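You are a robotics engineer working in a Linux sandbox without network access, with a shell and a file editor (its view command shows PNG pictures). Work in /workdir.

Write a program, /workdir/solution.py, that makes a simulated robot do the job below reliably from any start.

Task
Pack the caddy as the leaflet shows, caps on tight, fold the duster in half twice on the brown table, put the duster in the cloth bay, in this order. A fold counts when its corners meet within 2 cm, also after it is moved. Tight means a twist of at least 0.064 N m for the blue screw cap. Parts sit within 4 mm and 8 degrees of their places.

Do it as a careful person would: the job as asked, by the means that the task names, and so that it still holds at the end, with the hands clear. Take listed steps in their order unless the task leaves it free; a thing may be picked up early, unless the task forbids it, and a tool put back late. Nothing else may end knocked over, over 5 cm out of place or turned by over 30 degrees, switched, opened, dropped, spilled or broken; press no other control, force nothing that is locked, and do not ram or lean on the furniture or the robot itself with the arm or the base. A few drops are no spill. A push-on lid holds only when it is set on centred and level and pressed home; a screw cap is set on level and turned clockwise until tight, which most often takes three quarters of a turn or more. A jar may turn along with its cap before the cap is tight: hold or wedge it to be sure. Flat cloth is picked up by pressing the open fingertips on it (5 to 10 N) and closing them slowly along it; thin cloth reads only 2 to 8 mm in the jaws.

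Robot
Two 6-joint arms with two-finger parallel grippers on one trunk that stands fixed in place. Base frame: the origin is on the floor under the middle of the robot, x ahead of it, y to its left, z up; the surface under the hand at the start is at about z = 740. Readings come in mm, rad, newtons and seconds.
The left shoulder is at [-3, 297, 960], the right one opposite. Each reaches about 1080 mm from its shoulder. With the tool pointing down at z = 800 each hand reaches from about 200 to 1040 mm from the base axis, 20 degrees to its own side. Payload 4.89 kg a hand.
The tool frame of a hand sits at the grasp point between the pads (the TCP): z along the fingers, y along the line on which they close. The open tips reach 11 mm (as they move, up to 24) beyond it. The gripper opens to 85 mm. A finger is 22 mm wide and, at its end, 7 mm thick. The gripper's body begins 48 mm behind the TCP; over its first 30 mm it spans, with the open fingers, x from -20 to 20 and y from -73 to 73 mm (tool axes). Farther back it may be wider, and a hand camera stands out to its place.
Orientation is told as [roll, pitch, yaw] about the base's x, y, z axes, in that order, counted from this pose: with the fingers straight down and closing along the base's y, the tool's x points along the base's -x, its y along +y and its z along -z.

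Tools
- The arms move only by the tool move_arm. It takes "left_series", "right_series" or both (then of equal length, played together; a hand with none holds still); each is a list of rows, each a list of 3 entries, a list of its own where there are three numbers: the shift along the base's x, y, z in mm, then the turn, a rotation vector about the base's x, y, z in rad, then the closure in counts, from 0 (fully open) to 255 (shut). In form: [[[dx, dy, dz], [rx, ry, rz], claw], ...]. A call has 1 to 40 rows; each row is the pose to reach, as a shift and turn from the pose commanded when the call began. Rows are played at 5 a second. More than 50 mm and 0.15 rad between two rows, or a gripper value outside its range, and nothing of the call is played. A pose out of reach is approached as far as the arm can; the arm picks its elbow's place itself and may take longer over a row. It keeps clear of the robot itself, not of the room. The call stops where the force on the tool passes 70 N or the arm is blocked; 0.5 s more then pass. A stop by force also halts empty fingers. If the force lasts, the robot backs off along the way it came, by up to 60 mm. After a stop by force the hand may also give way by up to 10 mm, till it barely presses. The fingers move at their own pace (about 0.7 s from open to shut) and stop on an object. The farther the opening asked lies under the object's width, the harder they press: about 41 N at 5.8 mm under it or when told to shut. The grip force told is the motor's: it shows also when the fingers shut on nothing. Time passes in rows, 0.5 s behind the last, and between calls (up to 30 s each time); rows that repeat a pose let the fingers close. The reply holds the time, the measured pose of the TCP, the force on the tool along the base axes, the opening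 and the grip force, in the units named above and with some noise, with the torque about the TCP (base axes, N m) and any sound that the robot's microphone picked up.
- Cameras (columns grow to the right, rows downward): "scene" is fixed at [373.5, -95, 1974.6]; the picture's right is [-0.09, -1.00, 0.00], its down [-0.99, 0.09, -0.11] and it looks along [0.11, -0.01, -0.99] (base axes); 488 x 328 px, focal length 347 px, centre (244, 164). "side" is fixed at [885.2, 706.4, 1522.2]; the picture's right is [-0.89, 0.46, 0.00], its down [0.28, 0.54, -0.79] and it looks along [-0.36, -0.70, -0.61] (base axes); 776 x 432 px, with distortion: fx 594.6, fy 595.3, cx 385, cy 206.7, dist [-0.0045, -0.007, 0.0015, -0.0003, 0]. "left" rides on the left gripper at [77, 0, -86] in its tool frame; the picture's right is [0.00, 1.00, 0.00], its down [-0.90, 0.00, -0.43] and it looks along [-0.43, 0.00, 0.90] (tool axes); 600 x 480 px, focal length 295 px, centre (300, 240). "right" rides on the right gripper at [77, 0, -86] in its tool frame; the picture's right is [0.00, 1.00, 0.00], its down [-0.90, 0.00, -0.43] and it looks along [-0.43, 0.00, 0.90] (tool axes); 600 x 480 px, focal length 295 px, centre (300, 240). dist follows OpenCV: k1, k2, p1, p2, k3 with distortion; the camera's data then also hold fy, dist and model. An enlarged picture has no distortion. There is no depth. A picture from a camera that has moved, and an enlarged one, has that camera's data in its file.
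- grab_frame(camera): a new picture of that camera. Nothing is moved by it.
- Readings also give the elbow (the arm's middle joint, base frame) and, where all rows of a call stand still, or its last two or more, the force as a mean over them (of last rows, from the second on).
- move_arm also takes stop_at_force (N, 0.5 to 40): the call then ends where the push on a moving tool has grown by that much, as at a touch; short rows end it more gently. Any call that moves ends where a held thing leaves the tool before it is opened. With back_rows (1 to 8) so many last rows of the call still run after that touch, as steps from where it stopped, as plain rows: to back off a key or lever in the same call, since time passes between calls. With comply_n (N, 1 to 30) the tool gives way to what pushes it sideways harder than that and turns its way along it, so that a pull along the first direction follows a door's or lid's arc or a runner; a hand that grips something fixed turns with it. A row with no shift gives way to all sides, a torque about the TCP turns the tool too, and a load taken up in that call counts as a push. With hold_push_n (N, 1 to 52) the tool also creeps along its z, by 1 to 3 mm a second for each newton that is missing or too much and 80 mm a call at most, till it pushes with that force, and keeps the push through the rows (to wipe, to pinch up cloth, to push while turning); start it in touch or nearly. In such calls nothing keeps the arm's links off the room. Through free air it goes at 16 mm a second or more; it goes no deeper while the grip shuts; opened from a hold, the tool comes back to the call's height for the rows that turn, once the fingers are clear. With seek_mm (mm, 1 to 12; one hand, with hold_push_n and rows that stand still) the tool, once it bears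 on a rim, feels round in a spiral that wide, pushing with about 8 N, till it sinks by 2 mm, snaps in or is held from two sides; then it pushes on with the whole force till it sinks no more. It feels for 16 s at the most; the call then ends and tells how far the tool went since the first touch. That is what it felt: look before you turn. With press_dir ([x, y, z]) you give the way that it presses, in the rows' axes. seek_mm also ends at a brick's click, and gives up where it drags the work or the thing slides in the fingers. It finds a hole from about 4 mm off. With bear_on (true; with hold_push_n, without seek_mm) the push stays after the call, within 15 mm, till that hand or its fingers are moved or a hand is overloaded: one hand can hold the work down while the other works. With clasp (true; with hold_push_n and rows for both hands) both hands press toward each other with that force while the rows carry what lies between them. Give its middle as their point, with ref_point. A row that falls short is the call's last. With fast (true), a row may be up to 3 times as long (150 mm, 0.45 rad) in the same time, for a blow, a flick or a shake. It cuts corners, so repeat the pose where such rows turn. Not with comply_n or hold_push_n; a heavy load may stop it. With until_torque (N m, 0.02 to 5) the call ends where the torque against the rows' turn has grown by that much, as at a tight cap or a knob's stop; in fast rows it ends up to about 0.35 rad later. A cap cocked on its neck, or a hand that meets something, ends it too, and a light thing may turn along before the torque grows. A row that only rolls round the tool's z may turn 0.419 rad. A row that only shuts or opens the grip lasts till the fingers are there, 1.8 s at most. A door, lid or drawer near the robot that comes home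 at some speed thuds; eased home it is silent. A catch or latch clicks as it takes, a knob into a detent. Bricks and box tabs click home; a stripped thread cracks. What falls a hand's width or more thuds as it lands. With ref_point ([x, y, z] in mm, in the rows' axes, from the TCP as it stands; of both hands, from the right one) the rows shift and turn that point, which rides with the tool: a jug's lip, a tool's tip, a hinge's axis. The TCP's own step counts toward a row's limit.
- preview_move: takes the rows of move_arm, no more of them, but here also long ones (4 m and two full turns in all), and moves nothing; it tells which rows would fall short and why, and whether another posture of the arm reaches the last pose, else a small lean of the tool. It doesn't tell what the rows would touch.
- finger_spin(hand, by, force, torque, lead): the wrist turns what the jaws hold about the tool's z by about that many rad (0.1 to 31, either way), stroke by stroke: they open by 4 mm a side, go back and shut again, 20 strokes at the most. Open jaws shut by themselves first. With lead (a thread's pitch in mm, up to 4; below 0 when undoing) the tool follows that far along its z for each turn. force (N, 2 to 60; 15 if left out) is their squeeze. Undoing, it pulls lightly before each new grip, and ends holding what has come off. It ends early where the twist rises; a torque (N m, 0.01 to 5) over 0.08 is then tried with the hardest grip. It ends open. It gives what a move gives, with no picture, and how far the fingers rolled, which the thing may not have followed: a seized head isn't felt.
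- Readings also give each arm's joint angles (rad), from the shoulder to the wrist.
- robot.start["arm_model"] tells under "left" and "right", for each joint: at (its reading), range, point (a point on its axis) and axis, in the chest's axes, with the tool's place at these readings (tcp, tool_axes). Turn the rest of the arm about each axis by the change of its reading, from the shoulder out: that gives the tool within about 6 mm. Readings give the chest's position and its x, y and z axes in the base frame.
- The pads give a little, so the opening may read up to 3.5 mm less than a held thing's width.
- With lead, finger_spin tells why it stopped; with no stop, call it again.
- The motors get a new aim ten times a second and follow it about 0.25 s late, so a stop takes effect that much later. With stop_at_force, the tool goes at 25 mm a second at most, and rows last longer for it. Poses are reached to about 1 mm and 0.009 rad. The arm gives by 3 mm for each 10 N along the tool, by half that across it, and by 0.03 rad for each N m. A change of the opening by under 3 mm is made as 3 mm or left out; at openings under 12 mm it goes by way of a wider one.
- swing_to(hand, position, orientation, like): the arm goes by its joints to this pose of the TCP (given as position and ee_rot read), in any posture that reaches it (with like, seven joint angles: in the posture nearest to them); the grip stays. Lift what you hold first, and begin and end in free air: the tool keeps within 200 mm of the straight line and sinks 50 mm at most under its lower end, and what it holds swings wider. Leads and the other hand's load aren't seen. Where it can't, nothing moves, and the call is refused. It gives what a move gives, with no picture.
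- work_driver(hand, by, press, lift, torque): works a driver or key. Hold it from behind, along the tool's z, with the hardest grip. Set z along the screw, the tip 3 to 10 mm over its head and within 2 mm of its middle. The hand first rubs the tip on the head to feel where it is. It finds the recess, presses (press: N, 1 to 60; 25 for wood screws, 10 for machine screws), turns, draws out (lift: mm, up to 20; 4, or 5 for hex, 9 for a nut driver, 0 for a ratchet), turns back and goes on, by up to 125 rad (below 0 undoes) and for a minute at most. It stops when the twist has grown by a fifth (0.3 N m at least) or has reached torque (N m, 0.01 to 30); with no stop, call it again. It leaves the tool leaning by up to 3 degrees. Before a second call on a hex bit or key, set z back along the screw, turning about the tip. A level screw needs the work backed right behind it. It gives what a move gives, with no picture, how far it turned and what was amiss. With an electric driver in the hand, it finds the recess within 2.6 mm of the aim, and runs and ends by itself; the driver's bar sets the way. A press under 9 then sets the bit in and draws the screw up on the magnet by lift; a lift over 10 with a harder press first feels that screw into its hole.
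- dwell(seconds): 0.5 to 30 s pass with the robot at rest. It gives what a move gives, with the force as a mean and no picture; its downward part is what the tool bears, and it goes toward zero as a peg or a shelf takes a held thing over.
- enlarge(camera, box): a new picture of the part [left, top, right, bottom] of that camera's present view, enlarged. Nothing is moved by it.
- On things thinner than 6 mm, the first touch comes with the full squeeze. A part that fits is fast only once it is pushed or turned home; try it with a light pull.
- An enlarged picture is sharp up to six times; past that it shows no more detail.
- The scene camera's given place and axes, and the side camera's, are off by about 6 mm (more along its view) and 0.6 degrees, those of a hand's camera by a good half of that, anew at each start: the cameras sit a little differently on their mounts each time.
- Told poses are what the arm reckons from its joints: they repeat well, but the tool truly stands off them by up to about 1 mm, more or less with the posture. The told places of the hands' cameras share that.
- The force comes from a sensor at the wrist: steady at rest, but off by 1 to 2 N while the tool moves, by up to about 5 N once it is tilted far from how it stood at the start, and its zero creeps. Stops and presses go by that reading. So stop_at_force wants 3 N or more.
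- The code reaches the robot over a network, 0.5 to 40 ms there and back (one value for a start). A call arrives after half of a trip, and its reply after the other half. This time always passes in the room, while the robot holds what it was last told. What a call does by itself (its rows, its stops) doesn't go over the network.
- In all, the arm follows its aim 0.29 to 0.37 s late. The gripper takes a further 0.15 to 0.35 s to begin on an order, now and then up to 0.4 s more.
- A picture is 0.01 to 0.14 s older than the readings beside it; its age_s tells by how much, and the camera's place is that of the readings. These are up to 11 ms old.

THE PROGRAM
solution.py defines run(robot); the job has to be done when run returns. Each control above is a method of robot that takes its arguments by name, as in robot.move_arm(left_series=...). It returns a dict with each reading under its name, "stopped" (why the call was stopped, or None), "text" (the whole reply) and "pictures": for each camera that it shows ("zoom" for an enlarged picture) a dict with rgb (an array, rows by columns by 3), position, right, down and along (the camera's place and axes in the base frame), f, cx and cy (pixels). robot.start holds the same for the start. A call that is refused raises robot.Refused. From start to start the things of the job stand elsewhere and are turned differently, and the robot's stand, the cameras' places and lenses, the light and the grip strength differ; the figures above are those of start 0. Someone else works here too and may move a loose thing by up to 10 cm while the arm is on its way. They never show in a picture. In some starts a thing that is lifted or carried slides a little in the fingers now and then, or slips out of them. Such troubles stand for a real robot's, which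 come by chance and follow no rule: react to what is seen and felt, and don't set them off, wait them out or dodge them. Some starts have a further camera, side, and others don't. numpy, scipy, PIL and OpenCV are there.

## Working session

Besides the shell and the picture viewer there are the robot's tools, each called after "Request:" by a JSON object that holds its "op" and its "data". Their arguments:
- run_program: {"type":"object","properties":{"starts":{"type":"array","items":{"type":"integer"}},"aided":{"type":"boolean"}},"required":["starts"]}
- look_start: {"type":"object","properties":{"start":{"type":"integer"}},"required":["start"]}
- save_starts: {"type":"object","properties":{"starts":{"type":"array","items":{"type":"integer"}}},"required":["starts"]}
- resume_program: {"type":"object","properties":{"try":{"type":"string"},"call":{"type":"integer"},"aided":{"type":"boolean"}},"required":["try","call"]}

Start 0 reads:
time_s: 0.0
left_position: [560.2, 12.9, 1059.5]
left_ee_rot: [0.0, 0.0, -0.002]
left_force: [0.0, 0.0, 0.0]
left_wrist_torque: [0.0, 0.0, 0.0]
left_opening: 85.2
left_grip_force: 0.1
left_joint angles: [0.475, 0.344, 0.0, 1.377, 1.721, 1.571, 0.473]
left_elbow: [184.0, 348.1, 1360.1]
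right_position: [513.8, -456.5, 998.0]
right_ee_rot: [-0.004, 0.001, 0.007]
right_force: [0.0, 0.0, 0.0]
right_wrist_torque: [0.0, 0.0, 0.0]
right_opening: 85.2
right_grip_force: 0.1
right_joint angles: [-0.377, -0.07, 0.0, 2.016, 1.948, 1.576, -0.382]
right_elbow: [35.0, -403.0, 1383.9]
chest position: [-0.1, -0.0, 960.1]
chest axes: [[1.0, 0.0, 0.0], [0.0, 1.0, 0.0], [0.0, 0.0, 1.0]]
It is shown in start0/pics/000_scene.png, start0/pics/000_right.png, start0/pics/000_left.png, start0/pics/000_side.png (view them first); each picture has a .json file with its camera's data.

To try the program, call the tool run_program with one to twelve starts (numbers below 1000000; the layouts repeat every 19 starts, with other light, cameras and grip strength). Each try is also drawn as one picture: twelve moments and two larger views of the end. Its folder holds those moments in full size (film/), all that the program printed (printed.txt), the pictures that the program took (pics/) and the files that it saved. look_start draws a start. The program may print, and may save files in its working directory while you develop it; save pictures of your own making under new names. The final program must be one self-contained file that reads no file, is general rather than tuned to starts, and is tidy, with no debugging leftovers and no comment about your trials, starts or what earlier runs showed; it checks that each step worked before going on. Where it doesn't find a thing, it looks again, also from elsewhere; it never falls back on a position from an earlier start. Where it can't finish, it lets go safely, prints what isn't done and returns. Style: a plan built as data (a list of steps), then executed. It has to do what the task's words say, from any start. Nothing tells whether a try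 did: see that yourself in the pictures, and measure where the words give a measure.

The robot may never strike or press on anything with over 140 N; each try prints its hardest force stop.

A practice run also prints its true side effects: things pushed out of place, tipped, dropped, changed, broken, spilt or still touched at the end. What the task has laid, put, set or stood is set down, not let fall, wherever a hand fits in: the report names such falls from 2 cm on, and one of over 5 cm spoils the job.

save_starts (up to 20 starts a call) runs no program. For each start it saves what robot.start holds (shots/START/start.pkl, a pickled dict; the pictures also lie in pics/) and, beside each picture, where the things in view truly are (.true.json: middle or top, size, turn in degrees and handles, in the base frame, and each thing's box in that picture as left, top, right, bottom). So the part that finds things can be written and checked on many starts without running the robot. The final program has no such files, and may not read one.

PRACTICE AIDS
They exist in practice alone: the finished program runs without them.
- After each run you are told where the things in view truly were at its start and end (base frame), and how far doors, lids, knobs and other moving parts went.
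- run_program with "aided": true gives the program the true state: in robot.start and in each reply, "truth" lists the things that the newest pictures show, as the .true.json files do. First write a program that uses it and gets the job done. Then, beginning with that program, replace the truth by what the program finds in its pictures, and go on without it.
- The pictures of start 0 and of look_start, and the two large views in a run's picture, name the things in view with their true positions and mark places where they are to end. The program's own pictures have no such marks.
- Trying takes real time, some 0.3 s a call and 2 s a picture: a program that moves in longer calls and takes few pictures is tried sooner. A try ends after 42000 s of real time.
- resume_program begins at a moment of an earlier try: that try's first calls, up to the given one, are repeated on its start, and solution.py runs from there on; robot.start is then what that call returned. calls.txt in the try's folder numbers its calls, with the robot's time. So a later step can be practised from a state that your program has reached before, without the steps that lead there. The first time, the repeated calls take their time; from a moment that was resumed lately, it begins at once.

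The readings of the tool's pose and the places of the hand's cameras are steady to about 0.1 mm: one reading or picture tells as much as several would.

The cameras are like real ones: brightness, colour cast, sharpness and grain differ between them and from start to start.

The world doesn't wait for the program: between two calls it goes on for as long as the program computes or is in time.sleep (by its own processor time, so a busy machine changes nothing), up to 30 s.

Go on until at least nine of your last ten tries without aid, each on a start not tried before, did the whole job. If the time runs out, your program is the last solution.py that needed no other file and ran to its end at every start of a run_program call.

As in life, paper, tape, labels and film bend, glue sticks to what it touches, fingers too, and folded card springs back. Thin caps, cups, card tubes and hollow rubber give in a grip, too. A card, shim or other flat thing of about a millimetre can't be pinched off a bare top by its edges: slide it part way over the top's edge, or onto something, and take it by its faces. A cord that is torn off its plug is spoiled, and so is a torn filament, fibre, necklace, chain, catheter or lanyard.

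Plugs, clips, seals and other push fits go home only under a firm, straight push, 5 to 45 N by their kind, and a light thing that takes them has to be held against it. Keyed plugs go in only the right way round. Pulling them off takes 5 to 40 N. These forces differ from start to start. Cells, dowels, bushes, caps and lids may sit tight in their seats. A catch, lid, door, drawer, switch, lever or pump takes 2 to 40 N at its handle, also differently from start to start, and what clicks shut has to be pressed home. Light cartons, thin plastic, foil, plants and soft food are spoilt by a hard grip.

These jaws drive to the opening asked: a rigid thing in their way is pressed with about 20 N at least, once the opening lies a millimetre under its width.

```bash
cd /workdir; ls -laR . | head -50; cat start0/pics/*.json; nproc; free -g; python3 -c "import sys, numpy, scipy, cv2, PIL; print(sys.version, numpy.__version__, scipy.__version__, cv2.__version__, PIL.__version__)"
```

```text
.:
total 16
drwxr-xr-x  4 agent agent 4096 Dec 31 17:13 .
drwxr-xr-x 22 root  root  4096 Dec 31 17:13 ..
drwxr-xr-x  2 agent agent 4096 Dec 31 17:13 pics
drwxr-xr-x  3 agent agent 4096 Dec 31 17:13 start0

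./pics:
total 8
drwxr-xr-x 2 agent agent 4096 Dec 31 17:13 .
drwxr-xr-x 4 agent agent 4096 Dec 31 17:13 ..

./start0:
total 12
drwxr-xr-x 3 agent agent 4096 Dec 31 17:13 .
drwxr-xr-x 4 agent agent 4096 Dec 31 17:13 ..
drwxr-xr-x 2 agent agent 4096 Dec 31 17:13 pics

./start0/pics:
total 1536
drwxr-xr-x 2 agent agent   4096 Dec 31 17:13 .
drwxr-xr-x 3 agent agent   4096 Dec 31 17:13 ..
-rw-r--r-- 1 agent agent    192 Jan  1  1970 000_left.json
-rw-r--r-- 1 agent agent 432917 Jan  1  1970 000_left.png
-rw-r--r-- 1 agent agent    196 Jan  1  1970 000_right.json
-rw-r--r-- 1 agent agent 415992 Jan  1  1970 000_right.png
-rw-r--r-- 1 agent agent    197 Jan  1  1970 000_scene.json
-rw-r--r-- 1 agent agent 229181 Jan  1  1970 000_scene.png
-rw-r--r-- 1 agent agent    275 Jan  1  1970 000_side.json
-rw-r--r-- 1 agent agent 465592 Jan  1  1970 000_side.png
{"position": [483.3, 12.9, 1146.5], "right": [0.0007, 1.0, -0.0001], "down": [0.903, -0.0006, 0.4296], "along": [0.4296, -0.0004, -0.903], "f": 295.1, "cx": 300.0, "cy": 240.0, "age_s": 0.135}{"position": [437.2, -457.0, 1082.8], "right": [-0.0064, 1.0, -0.0047], "down": [0.9037, 0.0078, 0.4281], "along": [0.4281, -0.0015, -0.9037], "f": 295.1, "cx": 300.0, "cy": 240.0, "age_s": 0.115}{"position": [373.5, -95.0, 1974.6], "right": [-0.0934, -0.9956, 0.0], "down": [-0.9893, 0.0928, -0.1126], "along": [0.1121, -0.0105, -0.9936], "f": 347.0, "cx": 244.0, "cy": 164.0, "age_s": 0.127}{"position": [885.2, 706.4, 1522.2], "right": [-0.8888, 0.4583, 0.0], "down": [0.2806, 0.5441, -0.7907], "along": [-0.3624, -0.7027, -0.6122], "f": 594.6, "cx": 385.0, "cy": 206.7, "fy": 595.3, "dist": [-0.0045, -0.007, 0.0015, -0.0003, 0], "model": "radial", "age_s": 0.114}2
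               total        used        free      shared  buff/cache   available
Mem:               3           0           3           0           0           3
Swap:              0           0           0
3.13.15 (main, Aug  5 2026, 12:25:43) [GCC 15.3.0] 2.3.5 1.16.1 4.12.0 12.3.0
```

View /workdir/start0/pics/000_scene.png

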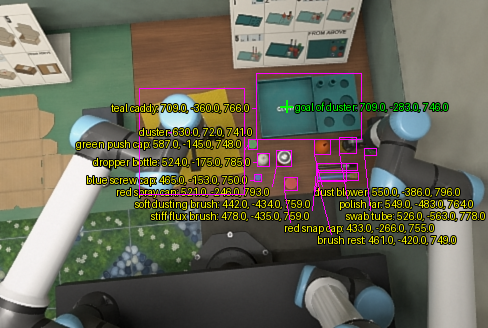

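View /workdir/start0/pics/000_right.png

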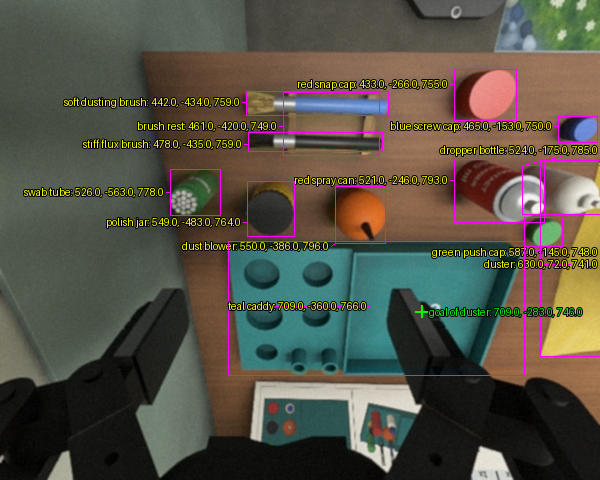

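View /workdir/start0/pics/000_left.png

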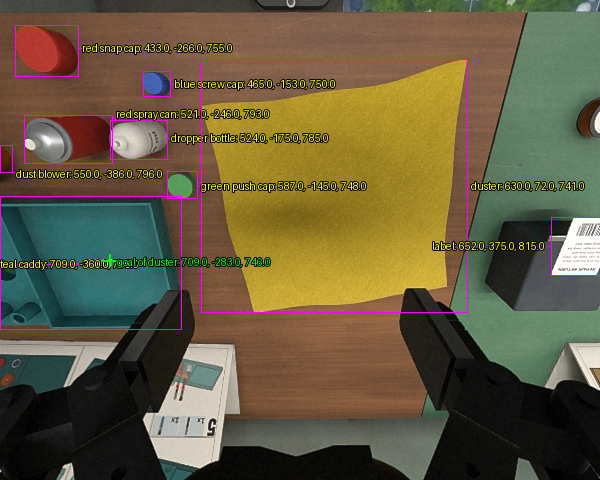

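View /workdir/start0/pics/000_side.png

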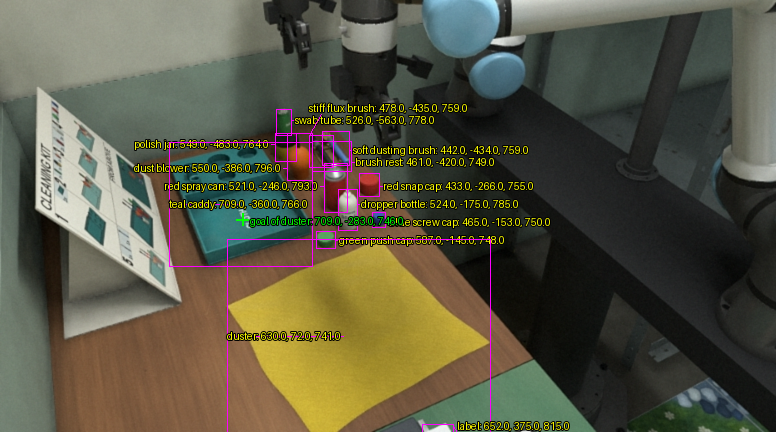

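Request:
{"op": "save_starts", "data": {"starts": [0,1,2,3,4,5,6,7,8,9,10,11,12,13,14,15,16,17,18]}}

```text
shots/0: start.pkl, pics/000_scene.true.json, pics/000_right.true.json, pics/000_left.true.json, pics/000_side.true.json
shots/1: start.pkl, pics/000_scene.true.json, pics/000_right.true.json, pics/000_left.true.json, pics/000_side.true.json
shots/2: start.pkl, pics/000_scene.true.json, pics/000_right.true.json, pics/000_left.true.json, pics/000_side.true.json
shots/3: start.pkl, pics/000_scene.true.json, pics/000_right.true.json, pics/000_left.true.json, pics/000_side.true.json
shots/4: start.pkl, pics/000_scene.true.json, pics/000_right.true.json, pics/000_left.true.json, pics/000_side.true.json
shots/5: start.pkl, pics/000_scene.true.json, pics/000_right.true.json, pics/000_left.true.json, pics/000_side.true.json
shots/6: start.pkl, pics/000_scene.true.json, pics/000_right.true.json, pics/000_left.true.json, pics/000_side.true.json
shots/7: start.pkl, pics/000_scene.true.json, pics/000_right.true.json, pics/000_left.true.json, pics/000_side.true.json
shots/8: start.pkl, pics/000_scene.true.json, pics/000_right.true.json, pics/000_left.true.json, pics/000_side.true.json
shots/9: start.pkl, pics/000_scene.true.json, pics/000_right.true.json, pics/000_left.true.json, pics/000_side.true.json
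shots/10: start.pkl, pics/000_scene.true.json, pics/000_right.true.json, pics/000_left.true.json, pics/000_side.true.json
shots/11: start.pkl, pics/000_scene.true.json, pics/000_right.true.json, pics/000_left.true.json, pics/000_side.true.json
shots/12: start.pkl, pics/000_scene.true.json, pics/000_right.true.json, pics/000_left.true.json, pics/000_side.true.json
shots/13: start.pkl, pics/000_scene.true.json, pics/000_right.true.json, pics/000_left.true.json, pics/000_side.true.json
shots/14: start.pkl, pics/000_scene.true.json, pics/000_right.true.json, pics/000_left.true.json, pics/000_side.true.json
shots/15: start.pkl, pics/000_scene.true.json, pics/000_right.true.json, pics/000_left.true.json, pics/000_side.true.json
shots/16: start.pkl, pics/000_scene.true.json, pics/000_right.true.json, pics/000_left.true.json, pics/000_side.true.json
shots/17: start.pkl, pics/000_scene.true.json, pics/000_right.true.json, pics/000_left.true.json, pics/000_side.true.json
shots/18: start.pkl, pics/000_scene.true.json, pics/000_right.true.json, pics/000_left.true.json, pics/000_side.true.json
```

```bash
cd /workdir; ls -R shots/0 shots/1; for c in scene right left side; do echo $c; cat shots/0/pics/000_$c.true.json; echo; done; python3 -c "
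import pickle
d=pickle.load(open('shots/0/start.pkl','rb'))
for k,v in d.items():
    if k=='pictures':
        for c,p in v.items(): print(c,{a:(b if a!='rgb' else b.shape) for a,b in p.items()})
    else: print(k,':',v)
"
```

```text
shots/0:
pics
start.pkl

shots/0/pics:
000_left.json
000_left.png
000_left.true.json
000_right.json
000_right.png
000_right.true.json
000_scene.json
000_scene.png
000_scene.true.json
000_side.json
000_side.png
000_side.true.json

shots/1:
pics
start.pkl

shots/1/pics:
000_left.json
000_left.png
000_left.true.json
000_right.json
000_right.png
000_right.true.json
000_scene.json
000_scene.png
000_scene.true.json
000_side.json
000_side.png
000_side.true.json
scene
{"time_s": 0.0, "things": [{"name": "dropper bottle", "centre": [524.0, -175.0, 785.0], "size": [38.0, 38.0, 90.0], "yaw": 159.0, "tilt": 0, "foot_top_z": [740.0, 830.0], "box": [257, 153, 269, 166]}, {"name": "red spray can", "centre": [521.0, -246.0, 793.0], "size": [45.0, 45.0, 106.0], "yaw": -53.0, "tilt": 0, "foot_top_z": [740.0, 846.0], "box": [276, 150, 291, 166]}, {"name": "dust blower", "centre": [550.0, -386.0, 796.0], "size": [54.0, 54.0, 112.0], "yaw": -77.0, "tilt": 0, "foot_top_z": [740.0, 852.0], "box": [314, 139, 330, 154]}, {"name": "polish jar", "centre": [549.0, -483.0, 764.0], "size": [51.0, 51.0, 48.0], "yaw": -93.0, "tilt": 0, "foot_top_z": [740.0, 788.0], "box": [339, 137, 356, 153]}, {"name": "swab tube", "centre": [526.0, -563.0, 778.0], "size": [32.0, 32.0, 77.0], "yaw": -131.0, "tilt": 0, "foot_top_z": [740.0, 817.0], "box": [364, 148, 376, 155]}, {"name": "soft dusting brush", "centre": [442.0, -434.0, 759.0], "size": [21.0, 21.0, 140.0], "yaw": -2.0, "tilt": 90, "foot_top_z": [748.0, 770.0], "box": [317, 172, 358, 180]}, {"name": "stiff flux brush", "centre":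 [478.0, -435.0, 759.0], "size": [16.0, 16.0, 140.0], "yaw": -2.0, "tilt": 90, "foot_top_z": [750.0, 768.0], "box": [316, 163, 357, 170]}, {"name": "blue screw cap", "centre": [465.0, -153.0, 750.0], "size": [25.0, 24.0, 21.0], "yaw": -114.0, "tilt": 0, "foot_top_z": [740.0, 761.0], "box": [254, 174, 261, 181]}, {"name": "red snap cap", "centre": [433.0, -266.0, 755.0], "size": [44.0, 44.0, 31.0], "yaw": -157.0, "tilt": 0, "foot_top_z": [740.0, 771.0], "box": [284, 177, 297, 190]}, {"name": "green push cap", "centre": [587.0, -145.0, 748.0], "size": [34.0, 34.0, 16.0], "yaw": 104.0, "tilt": 0, "foot_top_z": [740.0, 756.0], "box": [248, 139, 257, 149]}, {"name": "duster", "centre": [630.0, 72.0, 741.0], "corners": [[809.0, -63.0, 741.0], [760.0, 256.0, 741.0], [440.0, 213.0, 742.0], [489.0, -107.0, 741.0]], "top_z": 743.0, "own_corners": [[440.0, 213.0, 742.0], [489.0, -107.0, 741.0], [809.0, -63.0, 741.0], [760.0, 256.0, 741.0]], "lies_open": 1.0, "box": [139, 88, 244, 194]}, {"name": "brown table", "top": [744.0, -170.0, 740.0], "size": [870.0, 690.0], "yaw": -90.0}, {"name": "cloth bay", "top": [709.0, -283.0, 746.0], "size": [198.0, 202.0], "yaw": -90.0}, {"name": "brush rest", "centre": [461.0, -420.0, 749.0], "size": [100.0, 60.0, 18.0], "yaw": -92.0, "tilt": 0, "foot_top_z": [740.0, 758.0], "box": [317, 163, 346, 181]}, {"name": "teal caddy", "centre": [709.0, -360.0, 766.0], "size": [360.0, 210.0, 52.0], "yaw": -90.0, "tilt": 0, "foot_top_z": [740.0, 792.0], "box": [256, 73, 361, 139]}, {"name": "label", "centre": [652.0, 375.0, 815.0], "size": [60.0, 80.0, 0.0], "yaw": -90.0, "tilt": 0, "foot_top_z": [815.0, 816.0]}]}
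right
{"time_s": 0.0, "things": [{"name": "dropper bottle", "centre": [524.0, -175.0, 785.0], "size": [38.0, 38.0, 90.0], "yaw": 159.0, "tilt": 0, "foot_top_z": [740.0, 830.0], "box": [522, 165, 600, 214]}, {"name": "red spray can", "centre": [521.0, -246.0, 793.0], "size": [45.0, 45.0, 106.0], "yaw": -53.0, "tilt": 0, "foot_top_z": [740.0, 846.0], "box": [454, 159, 544, 222]}, {"name": "dust blower", "centre": [550.0, -386.0, 796.0], "size": [54.0, 54.0, 112.0], "yaw": -77.0, "tilt": 0, "foot_top_z": [740.0, 852.0], "box": [335, 186, 385, 243]}, {"name": "polish jar", "centre": [549.0, -483.0, 764.0], "size": [51.0, 51.0, 48.0], "yaw": -93.0, "tilt": 0, "foot_top_z": [740.0, 788.0], "box": [247, 181, 294, 236]}, {"name": "swab tube", "centre": [526.0, -563.0, 778.0], "size": [32.0, 32.0, 77.0], "yaw": -131.0, "tilt": 0, "foot_top_z": [740.0, 817.0], "box": [170, 169, 220, 215]}, {"name": "soft dusting brush", "centre": [442.0, -434.0, 759.0], "size": [21.0, 21.0, 140.0], "yaw": -2.0, "tilt": 90, "foot_top_z": [748.0, 770.0], "box": [246, 91, 388, 115]}, {"name": "stiff flux brush", "centre": [478.0, -435.0, 759.0], "size": [16.0, 16.0, 140.0], "yaw": -2.0, "tilt": 90, "foot_top_z": [750.0, 768.0], "box": [248, 132, 382, 151]}, {"name": "blue screw cap", "centre": [465.0, -153.0, 750.0], "size": [25.0, 24.0, 21.0], "yaw": -114.0, "tilt": 0, "foot_top_z": [740.0, 761.0], "box": [558, 116, 597, 142]}, {"name": "red snap cap", "centre": [433.0, -266.0, 755.0], "size": [44.0, 44.0, 31.0], "yaw": -157.0, "tilt": 0, "foot_top_z": [740.0, 771.0], "box": [454, 69, 516, 120]}, {"name": "green push cap", "centre": [587.0, -145.0, 748.0], "size": [34.0, 34.0, 16.0], "yaw": 104.0, "tilt": 0, "foot_top_z": [740.0, 756.0], "box": [524, 217, 562, 246]}, {"name": "duster", "centre": [630.0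, 72.0, 741.0], "corners": [[809.0, -63.0, 741.0], [760.0, 256.0, 741.0], [440.0, 213.0, 742.0], [489.0, -107.0, 741.0]], "top_z": 743.0, "own_corners": [[440.0, 213.0, 742.0], [489.0, -107.0, 741.0], [809.0, -63.0, 741.0], [760.0, 256.0, 741.0]], "lies_open": 1.0, "box": [540, 160, 600, 356]}, {"name": "brown table", "top": [744.0, -170.0, 740.0], "size": [870.0, 690.0], "yaw": -90.0}, {"name": "cloth bay", "top": [709.0, -283.0, 746.0], "size": [198.0, 202.0], "yaw": -90.0}, {"name": "brush rest", "centre": [461.0, -420.0, 749.0], "size": [100.0, 60.0, 18.0], "yaw": -92.0, "tilt": 0, "foot_top_z": [740.0, 758.0], "box": [283, 92, 379, 155]}, {"name": "teal caddy", "centre": [709.0, -360.0, 766.0], "size": [360.0, 210.0, 52.0], "yaw": -90.0, "tilt": 0, "foot_top_z": [740.0, 792.0], "box": [228, 241, 524, 375]}, {"name": "label", "centre": [652.0, 375.0, 815.0], "size": [60.0, 80.0, 0.0], "yaw": -90.0, "tilt": 0, "foot_top_z": [815.0, 816.0]}]}
left
{"time_s": 0.0, "things": [{"name": "dropper bottle", "centre": [524.0, -175.0, 785.0], "size": [38.0, 38.0, 90.0], "yaw": 159.0, "tilt": 0, "foot_top_z": [740.0, 830.0], "box": [110, 120, 167, 159]}, {"name": "red spray can", "centre": [521.0, -246.0, 793.0], "size": [45.0, 45.0, 106.0], "yaw": -53.0, "tilt": 0, "foot_top_z": [740.0, 846.0], "box": [24, 115, 112, 163]}, {"name": "dust blower", "centre": [550.0, -386.0, 796.0], "size": [54.0, 54.0, 112.0], "yaw": -77.0, "tilt": 0, "foot_top_z": [740.0, 852.0], "box": [0, 145, 12, 172]}, {"name": "polish jar", "centre": [549.0, -483.0, 764.0], "size": [51.0, 51.0, 48.0], "yaw": -93.0, "tilt": 0, "foot_top_z": [740.0, 788.0]}, {"name": "swab tube", "centre": [526.0, -563.0, 778.0], "size": [32.0, 32.0, 77.0], "yaw": -131.0, "tilt": 0, "foot_top_z": [740.0, 817.0]}, {"name": "soft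 dusting brush", "centre": [442.0, -434.0, 759.0], "size": [21.0, 21.0, 140.0], "yaw": -2.0, "tilt": 90, "foot_top_z": [748.0, 770.0]}, {"name": "stiff flux brush", "centre": [478.0, -435.0, 759.0], "size": [16.0, 16.0, 140.0], "yaw": -2.0, "tilt": 90, "foot_top_z": [750.0, 768.0]}, {"name": "blue screw cap", "centre": [465.0, -153.0, 750.0], "size": [25.0, 24.0, 21.0], "yaw": -114.0, "tilt": 0, "foot_top_z": [740.0, 761.0], "box": [143, 71, 170, 96]}, {"name": "red snap cap", "centre": [433.0, -266.0, 755.0], "size": [44.0, 44.0, 31.0], "yaw": -157.0, "tilt": 0, "foot_top_z": [740.0, 771.0], "box": [15, 25, 78, 76]}, {"name": "green push cap", "centre": [587.0, -145.0, 748.0], "size": [34.0, 34.0, 16.0], "yaw": 104.0, "tilt": 0, "foot_top_z": [740.0, 756.0], "box": [167, 171, 197, 198]}, {"name": "duster", "centre": [630.0, 72.0, 741.0], "corners": [[809.0, -63.0, 741.0], [760.0, 256.0, 741.0], [440.0, 213.0, 742.0], [489.0, -107.0, 741.0]], "top_z": 743.0, "own_corners": [[440.0, 213.0, 742.0], [489.0, -107.0, 741.0], [809.0, -63.0, 741.0], [760.0, 256.0, 741.0]], "lies_open": 1.0, "box": [201, 59, 467, 312]}, {"name": "brown table", "top": [744.0, -170.0, 740.0], "size": [870.0, 690.0], "yaw": -90.0}, {"name": "cloth bay", "top": [709.0, -283.0, 746.0], "size": [198.0, 202.0], "yaw": -90.0}, {"name": "brush rest", "centre": [461.0, -420.0, 749.0], "size": [100.0, 60.0, 18.0], "yaw": -92.0, "tilt": 0, "foot_top_z": [740.0, 758.0]}, {"name": "teal caddy", "centre": [709.0, -360.0, 766.0], "size": [360.0, 210.0, 52.0], "yaw": -90.0, "tilt": 0, "foot_top_z": [740.0, 792.0], "box": [0, 196, 181, 329]}, {"name": "label", "centre": [652.0, 375.0, 815.0], "size": [60.0, 80.0, 0.0], "yaw": -90.0, "tilt": 0, "foot_top_z": [815.0, 816.0], "box": [551, 217, 600, 275]}]}
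side
{"time_s": 0.0, "things": [{"name": "dropper bottle", "centre": [524.0, -175.0, 785.0], "size": [38.0, 38.0, 90.0], "yaw": 159.0, "tilt": 0, "foot_top_z": [740.0, 830.0], "box": [338, 189, 357, 230]}, {"name": "red spray can", "centre": [521.0, -246.0, 793.0], "size": [45.0, 45.0, 106.0], "yaw": -53.0, "tilt": 0, "foot_top_z": [740.0, 846.0], "box": [324, 163, 347, 212]}, {"name": "dust blower", "centre": [550.0, -386.0, 796.0], "size": [54.0, 54.0, 112.0], "yaw": -77.0, "tilt": 0, "foot_top_z": [740.0, 852.0], "box": [287, 133, 312, 180]}, {"name": "polish jar", "centre": [549.0, -483.0, 764.0], "size": [51.0, 51.0, 48.0], "yaw": -93.0, "tilt": 0, "foot_top_z": [740.0, 788.0], "box": [275, 133, 296, 161]}, {"name": "swab tube", "centre": [526.0, -563.0, 778.0], "size": [32.0, 32.0, 77.0], "yaw": -131.0, "tilt": 0, "foot_top_z": [740.0, 817.0], "box": [276, 109, 291, 135]}, {"name": "soft dusting brush", "centre": [442.0, -434.0, 759.0], "size": [21.0, 21.0, 140.0], "yaw": -2.0, "tilt": 90, "foot_top_z": [748.0, 770.0], "box": [322, 131, 349, 165]}, {"name": "stiff flux brush", "centre": [478.0, -435.0, 759.0], "size": [16.0, 16.0, 140.0], "yaw": -2.0, "tilt": 90, "foot_top_z": [750.0, 768.0], "box": [309, 135, 333, 167]}, {"name": "blue screw cap", "centre": [465.0, -153.0, 750.0], "size": [25.0, 24.0, 21.0], "yaw": -114.0, "tilt": 0, "foot_top_z": [740.0, 761.0], "box": [372, 212, 385, 227]}, {"name": "red snap cap", "centre": [433.0, -266.0, 755.0], "size": [44.0, 44.0, 31.0], "yaw": -157.0, "tilt": 0, "foot_top_z": [740.0, 771.0], "box": [359, 173, 379, 196]}, {"name": "green push cap", "centre": [587.0, -145.0, 748.0], "size": [34.0, 34.0, 16.0], "yaw": 104.0, "tilt": 0, "foot_top_z": [740.0, 756.0], "box": [316, 231, 335, 248]}, {"name": "duster", "centre": [630.0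, 72.0, 741.0], "corners": [[809.0, -63.0, 741.0], [760.0, 256.0, 741.0], [440.0, 213.0, 742.0], [489.0, -107.0, 741.0]], "top_z": 743.0, "own_corners": [[440.0, 213.0, 742.0], [489.0, -107.0, 741.0], [809.0, -63.0, 741.0], [760.0, 256.0, 741.0]], "lies_open": 1.0, "box": [227, 239, 490, 434]}, {"name": "brown table", "top": [744.0, -170.0, 740.0], "size": [870.0, 690.0], "yaw": -90.0}, {"name": "cloth bay", "top": [709.0, -283.0, 746.0], "size": [198.0, 202.0], "yaw": -90.0}, {"name": "brush rest", "centre": [461.0, -420.0, 749.0], "size": [100.0, 60.0, 18.0], "yaw": -92.0, "tilt": 0, "foot_top_z": [740.0, 758.0], "box": [312, 141, 351, 171]}, {"name": "teal caddy", "centre": [709.0, -360.0, 766.0], "size": [360.0, 210.0, 52.0], "yaw": -90.0, "tilt": 0, "foot_top_z": [740.0, 792.0], "box": [169, 142, 312, 266]}, {"name": "label", "centre": [652.0, 375.0, 815.0], "size": [60.0, 80.0, 0.0], "yaw": -90.0, "tilt": 0, "foot_top_z": [815.0, 816.0], "box": [422, 424, 453, 434]}]}
stopped : None
text : time_s: 0.0
left_position: [560.2, 12.9, 1059.5]
left_ee_rot: [0.0, 0.0, -0.002]
left_force: [0.0, 0.0, 0.0]
left_wrist_torque: [0.0, 0.0, 0.0]
left_opening: 85.2
left_grip_force: 0.1
left_joint angles: [0.475, 0.344, 0.0, 1.377, 1.721, 1.571, 0.473]
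left_elbow: [184.0, 348.1, 1360.1]
right_position: [513.8, -456.5, 998.0]
right_ee_rot: [-0.004, 0.001, 0.007]
right_force: [0.0, 0.0, 0.0]
right_wrist_torque: [0.0, 0.0, 0.0]
right_opening: 85.2
right_grip_force: 0.1
right_joint angles: [-0.377, -0.07, 0.0, 2.016, 1.948, 1.576, -0.382]
right_elbow: [35.0, -403.0, 1383.9]
chest position: [-0.1, -0.0, 960.1]
chest axes: [[1.0, 0.0, 0.0], [0.0, 1.0, 0.0], [0.0, 0.0, 1.0]]
time_s : 0.0
left_position : [560.2, 12.9, 1059.5]
left_ee_rot : [0.0, 0.0, -0.002]
left_force : [0.0, 0.0, 0.0]
left_wrist_torque : [0.0, 0.0, 0.0]
left_opening : 85.2
left_grip_force : 0.1
left_joint angles : [0.475, 0.344, 0.0, 1.377, 1.721, 1.571, 0.473]
left_elbow : [184.0, 348.1, 1360.1]
right_position : [513.8, -456.5, 998.0]
right_ee_rot : [-0.004, 0.001, 0.007]
right_force : [0.0, 0.0, 0.0]
right_wrist_torque : [0.0, 0.0, 0.0]
right_opening : 85.2
right_grip_force : 0.1
right_joint angles : [-0.377, -0.07, 0.0, 2.016, 1.948, 1.576, -0.382]
right_elbow : [35.0, -403.0, 1383.9]
chest position : [-0.1, -0.0, 960.1]
chest axes : [[1.0, 0.0, 0.0], [0.0, 1.0, 0.0], [0.0, 0.0, 1.0]]
scene {'position': array([ 373.5,  -95. , 1974.6]), 'right': array([-0.0934, -0.9956,  0.    ]), 'down': array([-0.9893,  0.0928, -0.1126]), 'along': array([ 0.1121, -0.0105, -0.9936]), 'f': 347.0, 'cx': 244.0, 'cy': 164.0, 'age_s': 0.127, 'rgb': (328, 488, 3)}
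right {'position': array([ 437.2, -457. , 1082.8]), 'right': array([-0.0064,  1.    , -0.0047]), 'down': array([0.9037, 0.0078, 0.4281]), 'along': array([ 0.4281, -0.0015, -0.9037]), 'f': 295.1, 'cx': 300.0, 'cy': 240.0, 'age_s': 0.115, 'rgb': (480, 600, 3)}
left {'position': array([ 483.3,   12.9, 1146.5]), 'right': array([ 7.e-04,  1.e+00, -1.e-04]), 'down': array([ 9.030e-01, -6.000e-04,  4.296e-01]), 'along': array([ 4.296e-01, -4.000e-04, -9.030e-01]), 'f': 295.1, 'cx': 300.0, 'cy': 240.0, 'age_s': 0.135, 'rgb': (480, 600, 3)}
side {'position': array([ 885.2,  706.4, 1522.2]), 'right': array([-0.8888,  0.4583,  0.    ]), 'down': array([ 0.2806,  0.5441, -0.7907]), 'along': array([-0.3624, -0.7027, -0.6122]), 'f': 594.6, 'cx': 385.0, 'cy': 206.7, 'fy': 595.3, 'dist': array([-0.0045, -0.007 ,  0.0015, -0.0003,  0.    ]), 'model': 'radial', 'age_s': 0.114, 'rgb': (432, 776, 3)}
arm_model : {'left': {'at': [0.47386, 0.34383, 0.0, 1.37706, 1.72072, 1.57097, 0.47298], 'range': [[-2.96706, 2.96706], [-1.65806, 1.95477], [0.0, 0.0], [0.03491, 2.86234], [-1.15192, 4.76475], [-2.96706, 2.96706], [-3.05433, 3.05433]], 'point': [[60.0, 420.0, 0.0], [-3.0, 297.2, 0.0], [-3.0, 297.2, 0.0], [184.3, 348.4, 400.1], [529.1, 171.5, 341.5], [471.2, 58.5, 341.5], [560.2, 12.9, 241.5]], 'axis': [[0.0, 0.0, -1.0], [0.4564, 0.8898, 0.0], [0.0, 0.0, 0.0], [0.4564, 0.8898, 0.0], [-0.4564, -0.8898, 0.0], [0.8898, -0.4564, -0.0001], [0.0, -0.0002, 1.0]], 'slides': [False, False, False, False, False, False, False], 'tcp': [560.2, 12.9, 99.5], 'tool_axes': [[-1.0, 0.0009, 0.0], [0.0009, 1.0, 0.0002], [0.0, 0.0002, -1.0]]}, 'right': {'at': [-0.37629, -0.06894, 0.0, 2.0162, 1.94744, 1.57533, -0.38258], 'range': [[-2.96706, 2.96706], [-1.65806, 1.95477], [0.0, 0.0], [0.03491, 2.86234], [-1.15192, 4.76475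], [-2.96706, 2.96706], [-3.05433, 3.05433]], 'point': [[60.0, -420.0, 0.0], [110.7, -291.7, 0.0], [110.7, -291.7, 0.0], [35.3, -402.7, 424.0], [374.4, -536.7, 279.9], [421.0, -418.6, 279.9], [513.9, -455.8, 179.9]], 'axis': [[0.0, 0.0, 1.0], [0.3675, 0.93, 0.0], [0.0, 0.0, 0.0], [0.3675, 0.93, 0.0], [-0.3675, -0.93, 0.0], [-0.93, 0.3675, -0.0001], [-0.0015, -0.0042, -1.0]], 'slides': [False, False, False, False, False, False, False], 'tcp': [513.7, -456.4, 37.8], 'tool_axes': [[-1.0, -0.0063, 0.0016], [-0.0063, 1.0, -0.0042], [-0.0015, -0.0042, -1.0]]}}
```

```bash
cd /workdir; mkdir -p view tools; python3 -c "
import json,pickle
for s in range(19):
    d=pickle.load(open(f'shots/{s}/start.pkl','rb'))
    t=json.load(open(f'shots/{s}/pics/000_scene.true.json'))
    print('=====',s,list(d['pictures']),d['left_position'],d['right_position'],d['chest position'],d['pictures']['scene']['position'],d['pictures']['scene']['f'])
    for o in t['things']:
        print('  ',o['name'],o.get('centre',o.get('top')),o.get('size',''),o.get('yaw',''),o.get('tilt',''),o.get('corners',''))
" > view/all.txt; head -130 view/all.txt
python3 -c "
from PIL import Image
for k,cam in enumerate(['scene']):
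    W=Image.new('RGB',(488*4,328*5))
    for s in range(19):
        W.paste(Image.open(f'shots/{s}/pics/000_{cam}.png'),((s%4)*488,(s//4)*328))
    W.save(f'view/all_{cam}.png')
"
```

```text
===== 0 ['scene', 'right', 'left', 'side'] [560.2, 12.9, 1059.5] [513.8, -456.5, 998.0] [-0.1, -0.0, 960.1] [ 373.5  -95.  1974.6] 347.0
   dropper bottle [524.0, -175.0, 785.0] [38.0, 38.0, 90.0] 159.0 0 
   red spray can [521.0, -246.0, 793.0] [45.0, 45.0, 106.0] -53.0 0 
   dust blower [550.0, -386.0, 796.0] [54.0, 54.0, 112.0] -77.0 0 
   polish jar [549.0, -483.0, 764.0] [51.0, 51.0, 48.0] -93.0 0 
   swab tube [526.0, -563.0, 778.0] [32.0, 32.0, 77.0] -131.0 0 
   soft dusting brush [442.0, -434.0, 759.0] [21.0, 21.0, 140.0] -2.0 90 
   stiff flux brush [478.0, -435.0, 759.0] [16.0, 16.0, 140.0] -2.0 90 
   blue screw cap [465.0, -153.0, 750.0] [25.0, 24.0, 21.0] -114.0 0 
   red snap cap [433.0, -266.0, 755.0] [44.0, 44.0, 31.0] -157.0 0 
   green push cap [587.0, -145.0, 748.0] [34.0, 34.0, 16.0] 104.0 0 
   duster [630.0, 72.0, 741.0]    [[809.0, -63.0, 741.0], [760.0, 256.0, 741.0], [440.0, 213.0, 742.0], [489.0, -107.0, 741.0]]
   brown table [744.0, -170.0, 740.0] [870.0, 690.0] -90.0  
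   cloth bay [709.0, -283.0, 746.0] [198.0, 202.0] -90.0  
   brush rest [461.0, -420.0, 749.0] [100.0, 60.0, 18.0] -92.0 0 
   teal caddy [709.0, -360.0, 766.0] [360.0, 210.0, 52.0] -90.0 0 
   label [652.0, 375.0, 815.0] [60.0, 80.0, 0.0] -90.0 0 
===== 1 ['scene', 'right', 'left', 'side'] [559.8, 24.7, 1048.8] [434.5, -463.1, 1066.2] [0.1, -0.1, 959.9] [ 299.5 -160.1 1963.9] 409.8
   dropper bottle [515.0, -220.0, 785.0] [38.0, 38.0, 90.0] 104.0 0 
   red spray can [499.0, -285.0, 793.0] [45.0, 45.0, 106.0] -97.0 0 
   dust blower [504.0, -374.0, 796.0] [54.0, 54.0, 112.0] -99.0 0 
   polish jar [503.0, -467.0, 764.0] [51.0, 51.0, 48.0] -89.0 0 
   swab tube [515.0, -548.0, 778.0] [32.0, 32.0, 77.0] -178.0 0 
   soft dusting brush [380.0, -454.0, 759.0] [21.0, 21.0, 140.0] 5.0 90 
   stiff flux brush [416.0, -451.0, 759.0] [16.0, 16.0, 140.0] 5.0 90 
   blue screw cap [461.0, -177.0, 750.0] [25.0, 24.0, 21.0] -1.0 0 
   red snap cap [403.0, -265.0, 755.0] [44.0, 44.0, 31.0] -92.0 0 
   green push cap [402.0, -334.0, 748.0] [34.0, 34.0, 16.0] 150.0 0 
   duster [589.0, 70.0, 741.0]    [[760.0, 216.0, 741.0], [439.0, 253.0, 742.0], [410.0, -69.0, 741.0], [731.0, -105.0, 741.0]]
   brown table [694.0, -170.0, 740.0] [870.0, 690.0] -90.0  
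   cloth bay [659.0, -283.0, 746.0] [198.0, 202.0] -90.0  
   brush rest [397.0, -438.0, 749.0] [100.0, 60.0, 18.0] -85.0 0 
   teal caddy [659.0, -360.0, 766.0] [360.0, 210.0, 52.0] -90.0 0 
   label [602.0, 375.0, 815.0] [60.0, 80.0, 0.0] -90.0 0 
===== 2 ['scene', 'right', 'left', 'side'] [554.6, -81.9, 995.2] [359.5, -430.2, 1018.8] [0.1, -0.0, 960.1] [ 750.6 -166.2 1985.9] 370.8
   dropper bottle [447.0, -169.0, 785.0] [38.0, 38.0, 90.0] -148.0 0 
   red spray can [425.0, -260.0, 793.0] [45.0, 45.0, 106.0] -79.0 0 
   dust blower [445.0, -377.0, 796.0] [54.0, 54.0, 112.0] -66.0 0 
   polish jar [442.0, -506.0, 764.0] [51.0, 51.0, 48.0] -73.0 0 
   swab tube [500.0, -574.0, 778.0] [32.0, 32.0, 77.0] 102.0 0 
   soft dusting brush [337.0, -445.0, 759.0] [21.0, 21.0, 140.0] 5.0 90 
   stiff flux brush [373.0, -442.0, 759.0] [16.0, 16.0, 140.0] 5.0 90 
   blue screw cap [382.0, -158.0, 750.0] [25.0, 24.0, 21.0] 176.0 0 
   red snap cap [341.0, -270.0, 755.0] [44.0, 44.0, 31.0] -101.0 0 
   green push cap [371.0, -337.0, 748.0] [34.0, 34.0, 16.0] -84.0 0 
   duster [538.0, 67.0, 741.0]    [[715.0, -72.0, 741.0], [671.0, 249.0, 741.0], [350.0, 212.0, 742.0], [394.0, -109.0, 741.0]]
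   brown table [644.0, -170.0, 740.0] [870.0, 690.0] -90.0  
   cloth bay [609.0, -283.0, 746.0] [198.0, 202.0] -90.0  
   brush rest [355.0, -428.0, 749.0] [100.0, 60.0, 18.0] -85.0 0 
   teal caddy [609.0, -360.0, 766.0] [360.0, 210.0, 52.0] -90.0 0 
   cleaning kit leaflet [859.0, -245.0, 873.0] [420.0, 193.0, 265.0] -87.0 0 
===== 3 ['scene', 'right', 'left', 'side'] [560.3, 17.0, 1052.9] [383.6, -408.4, 1021.6] [0.1, 0.2, 960.0] [ 953.6 -171.7 1971.6] 339.4
   dropper bottle [615.0, -258.0, 785.0] [38.0, 38.0, 90.0] -92.0 0 
   red spray can [586.0, -331.0, 793.0] [45.0, 45.0, 106.0] -90.0 0 
   dust blower [604.0, -444.0, 796.0] [54.0, 54.0, 112.0] -102.0 0 
   polish jar [602.0, -536.0, 764.0] [51.0, 51.0, 48.0] -87.0 0 
   swab tube [499.0, -617.0, 778.0] [32.0, 32.0, 77.0] -28.0 0 
   soft dusting brush [486.0, -509.0, 759.0] [21.0, 21.0, 140.0] 0.0 90 
   stiff flux brush [522.0, -509.0, 759.0] [16.0, 16.0, 140.0] 0.0 90 
   blue screw cap [699.0, -194.0, 750.0] [25.0, 24.0, 21.0] -167.0 0 
   red snap cap [510.0, -319.0, 755.0] [44.0, 44.0, 31.0] 51.0 0 
   green push cap [527.0, -398.0, 748.0] [34.0, 34.0, 16.0] 42.0 0 
   duster [707.0, -5.0, 741.0]    [[873.0, -156.0, 741.0], [853.0, 166.0, 741.0], [530.0, 153.0, 742.0], [550.0, -170.0, 741.0]]
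   brown table [794.0, -220.0, 740.0] [870.0, 690.0] -90.0  
   cloth bay [759.0, -333.0, 746.0] [198.0, 202.0] -90.0  
   brush rest [505.0, -494.0, 749.0] [100.0, 60.0, 18.0] -90.0 0 
   label [702.0, 325.0, 815.0] [60.0, 80.0, 0.0] -90.0 0 
   wire reel [554.0, 345.0, 750.0] [48.0, 48.0, 20.0] -90.0 0 
===== 4 ['scene', 'right', 'left', 'side'] [560.1, -12.1, 1086.7] [433.9, -411.8, 1016.5] [-0.0, -0.0, 960.0] [ 428.7 -442.3 1947.1] 337.0
   dropper bottle [474.0, -166.0, 785.0] [38.0, 38.0, 90.0] 12.0 0 
   red spray can [602.0, -267.0, 793.0] [45.0, 45.0, 106.0] -123.0 0 
   dust blower [589.0, -367.0, 796.0] [54.0, 54.0, 112.0] -97.0 0 
   polish jar [593.0, -482.0, 764.0] [51.0, 51.0, 48.0] -112.0 0 
   swab tube [577.0, -556.0, 778.0] [32.0, 32.0, 77.0] -37.0 0 
   soft dusting brush [494.0, -460.0, 759.0] [21.0, 21.0, 140.0] 0.0 90 
   stiff flux brush [530.0, -460.0, 759.0] [16.0, 16.0, 140.0] 0.0 90 
   blue screw cap [538.0, -230.0, 750.0] [25.0, 24.0, 21.0] 104.0 0 
   red snap cap [593.0, -157.0, 755.0] [44.0, 44.0, 31.0] -96.0 0 
   green push cap [526.0, -328.0, 748.0] [34.0, 34.0, 16.0] -92.0 0 
   duster [669.0, 82.0, 741.0]    [[826.0, -80.0, 741.0], [827.0, 243.0, 741.0], [504.0, 251.0, 742.0], [503.0, -72.0, 741.0]]
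   brown table [794.0, -170.0, 740.0] [870.0, 690.0] -90.0  
   cloth bay [759.0, -283.0, 746.0] [198.0, 202.0] -90.0  
   brush rest [513.0, -445.0, 749.0] [100.0, 60.0, 18.0] -90.0 0 
   teal caddy [759.0, -360.0, 766.0] [360.0, 210.0, 52.0] -90.0 0 
===== 5 ['scene', 'right', 'left', 'side'] [467.2, -79.7, 1023.6] [338.4, -447.0, 1059.2] [-0.1, 0.0, 960.0] [ 803.2  -87.4 1980.7] 387.3
   dropper bottle [490.0, -253.0, 785.0] [38.0, 38.0, 90.0] -91.0 0 
   red spray can [410.0, -316.0, 793.0] [45.0, 45.0, 106.0] -112.0 0 
   dust blower [463.0, -393.0, 796.0] [54.0, 54.0, 112.0] -94.0 0 
   polish jar [505.0, -501.0, 764.0] [51.0, 51.0, 48.0] -76.0 0 
   swab tube [474.0, -586.0, 778.0] [32.0, 32.0, 77.0] 179.0 0 
   soft dusting brush [390.0, -510.0, 759.0] [21.0, 21.0, 140.0] -2.0 90 
   stiff flux brush [426.0, -512.0, 759.0] [16.0, 16.0, 140.0] -2.0 90 
   blue screw cap [426.0, -248.0, 750.0] [25.0, 24.0, 21.0] 37.0 0 
   red snap cap [378.0, -186.0, 755.0] [44.0, 44.0, 31.0] -165.0 0 
   green push cap [385.0, -390.0, 748.0] [34.0, 34.0, 16.0] -117.0 0 
   duster [568.0, 45.0, 741.0]    [[733.0, -107.0, 741.0], [715.0, 215.0, 741.0], [392.0, 204.0, 742.0], [411.0, -119.0, 741.0]]
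   brown table [694.0, -220.0, 740.0] [870.0, 690.0] -90.0  
   cloth bay [659.0, -333.0, 746.0] [198.0, 202.0] -90.0  
   brush rest [410.0, -496.0, 749.0] [100.0, 60.0, 18.0] -92.0 0 
   teal caddy [659.0, -410.0, 766.0] [360.0, 210.0, 52.0] -90.0 0 
===== 6 ['scene', 'right', 'left', 'side'] [559.2, -37.7, 1043.1] [346.2, -440.8, 982.1] [0.1, 0.1, 960.0] [ 207.2 -390.7 2272.4] 450.6
   dropper bottle [539.0, -272.0, 785.0] [38.0, 38.0, 90.0] 81.0 0 
   red spray can [611.0, -269.0, 793.0] [45.0, 45.0, 106.0] -98.0 0 
   dust blower [607.0, -384.0, 796.0] [54.0, 54.0, 112.0] -81.0 0 
   polish jar [597.0, -489.0, 764.0] [51.0, 51.0, 48.0] -102.0 0 
   swab tube [613.0, -565.0, 778.0] [32.0, 32.0, 77.0] 48.0 0 
   soft dusting brush [501.0, -515.0, 759.0] [21.0, 21.0, 140.0] -2.0 90 
   stiff flux brush [537.0, -516.0, 759.0] [16.0, 16.0, 140.0] -2.0 90 
   blue screw cap [497.0, -114.0, 750.0] [25.0, 24.0, 21.0] 8.0 0 
   red snap cap [472.0, -322.0, 755.0] [44.0, 44.0, 31.0] 77.0 0 
   green push cap [516.0, -398.0, 748.0] [34.0, 34.0, 16.0] -74.0 0 
   duster [704.0, -21.0, 741.0]    [[877.0, -164.0, 741.0], [841.0, 158.0, 741.0], [520.0, 128.0, 742.0], [556.0, -194.0, 741.0]]
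   brown table [794.0, -220.0, 740.0] [870.0, 690.0] -90.0  
   cloth bay [759.0, -333.0, 746.0] [198.0, 202.0] -90.0  
   brush rest [520.0, -501.0, 749.0] [100.0, 60.0, 18.0] -92.0 0 
===== 7 ['scene', 'right', 'left', 'side'] [558.1, -49.6, 980.8] [347.4, -439.5, 988.0] [0.0, -0.1, 959.9] [ 230.2 -109.9 1957.8] 450.6
   dropper bottle [461.0, -157.0, 785.0] [38.0, 38.0, 90.0] -103.0 0 
   red spray can [311.0, -93.0, 793.0] [45.0, 45.0, 106.0] 116.0 0 
   dust blower [427.0, -336.0, 796.0] [54.0, 54.0, 112.0] -159.0 0 
   polish jar [452.0, -419.0, 764.0] [51.0, 51.0, 48.0] -75.0 0 
   swab tube [486.0, -579.0, 778.0] [32.0, 32.0, 77.0] 178.0 0 
   soft dusting brush [340.0, -473.0, 759.0] [21.0, 21.0, 140.0] -8.0 90 
   stiff flux brush [376.0, -478.0, 759.0] [16.0, 16.0, 140.0] -8.0 90 
   blue screw cap [468.0, -216.0, 750.0] [25.0, 24.0, 21.0] -124.0 0 
   red snap cap [345.0, -271.0, 755.0] [44.0, 44.0, 31.0] 174.0 0 
   green push cap [337.0, -332.0, 748.0] [34.0, 34.0, 16.0] 151.0 0 
   duster [533.0, 80.0, 741.0]    [[690.0, -82.0, 741.0], [691.0, 241.0, 741.0], [368.0, 249.0, 742.0], [367.0, -74.0, 741.0]]
   brown table [644.0, -170.0, 740.0] [870.0, 690.0] -90.0  
   cloth bay [609.0, -283.0, 746.0] [198.0, 202.0] -90.0  
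   brush rest [361.0, -461.0, 749.0] [100.0, 60.0, 18.0] -98.0 0 
```

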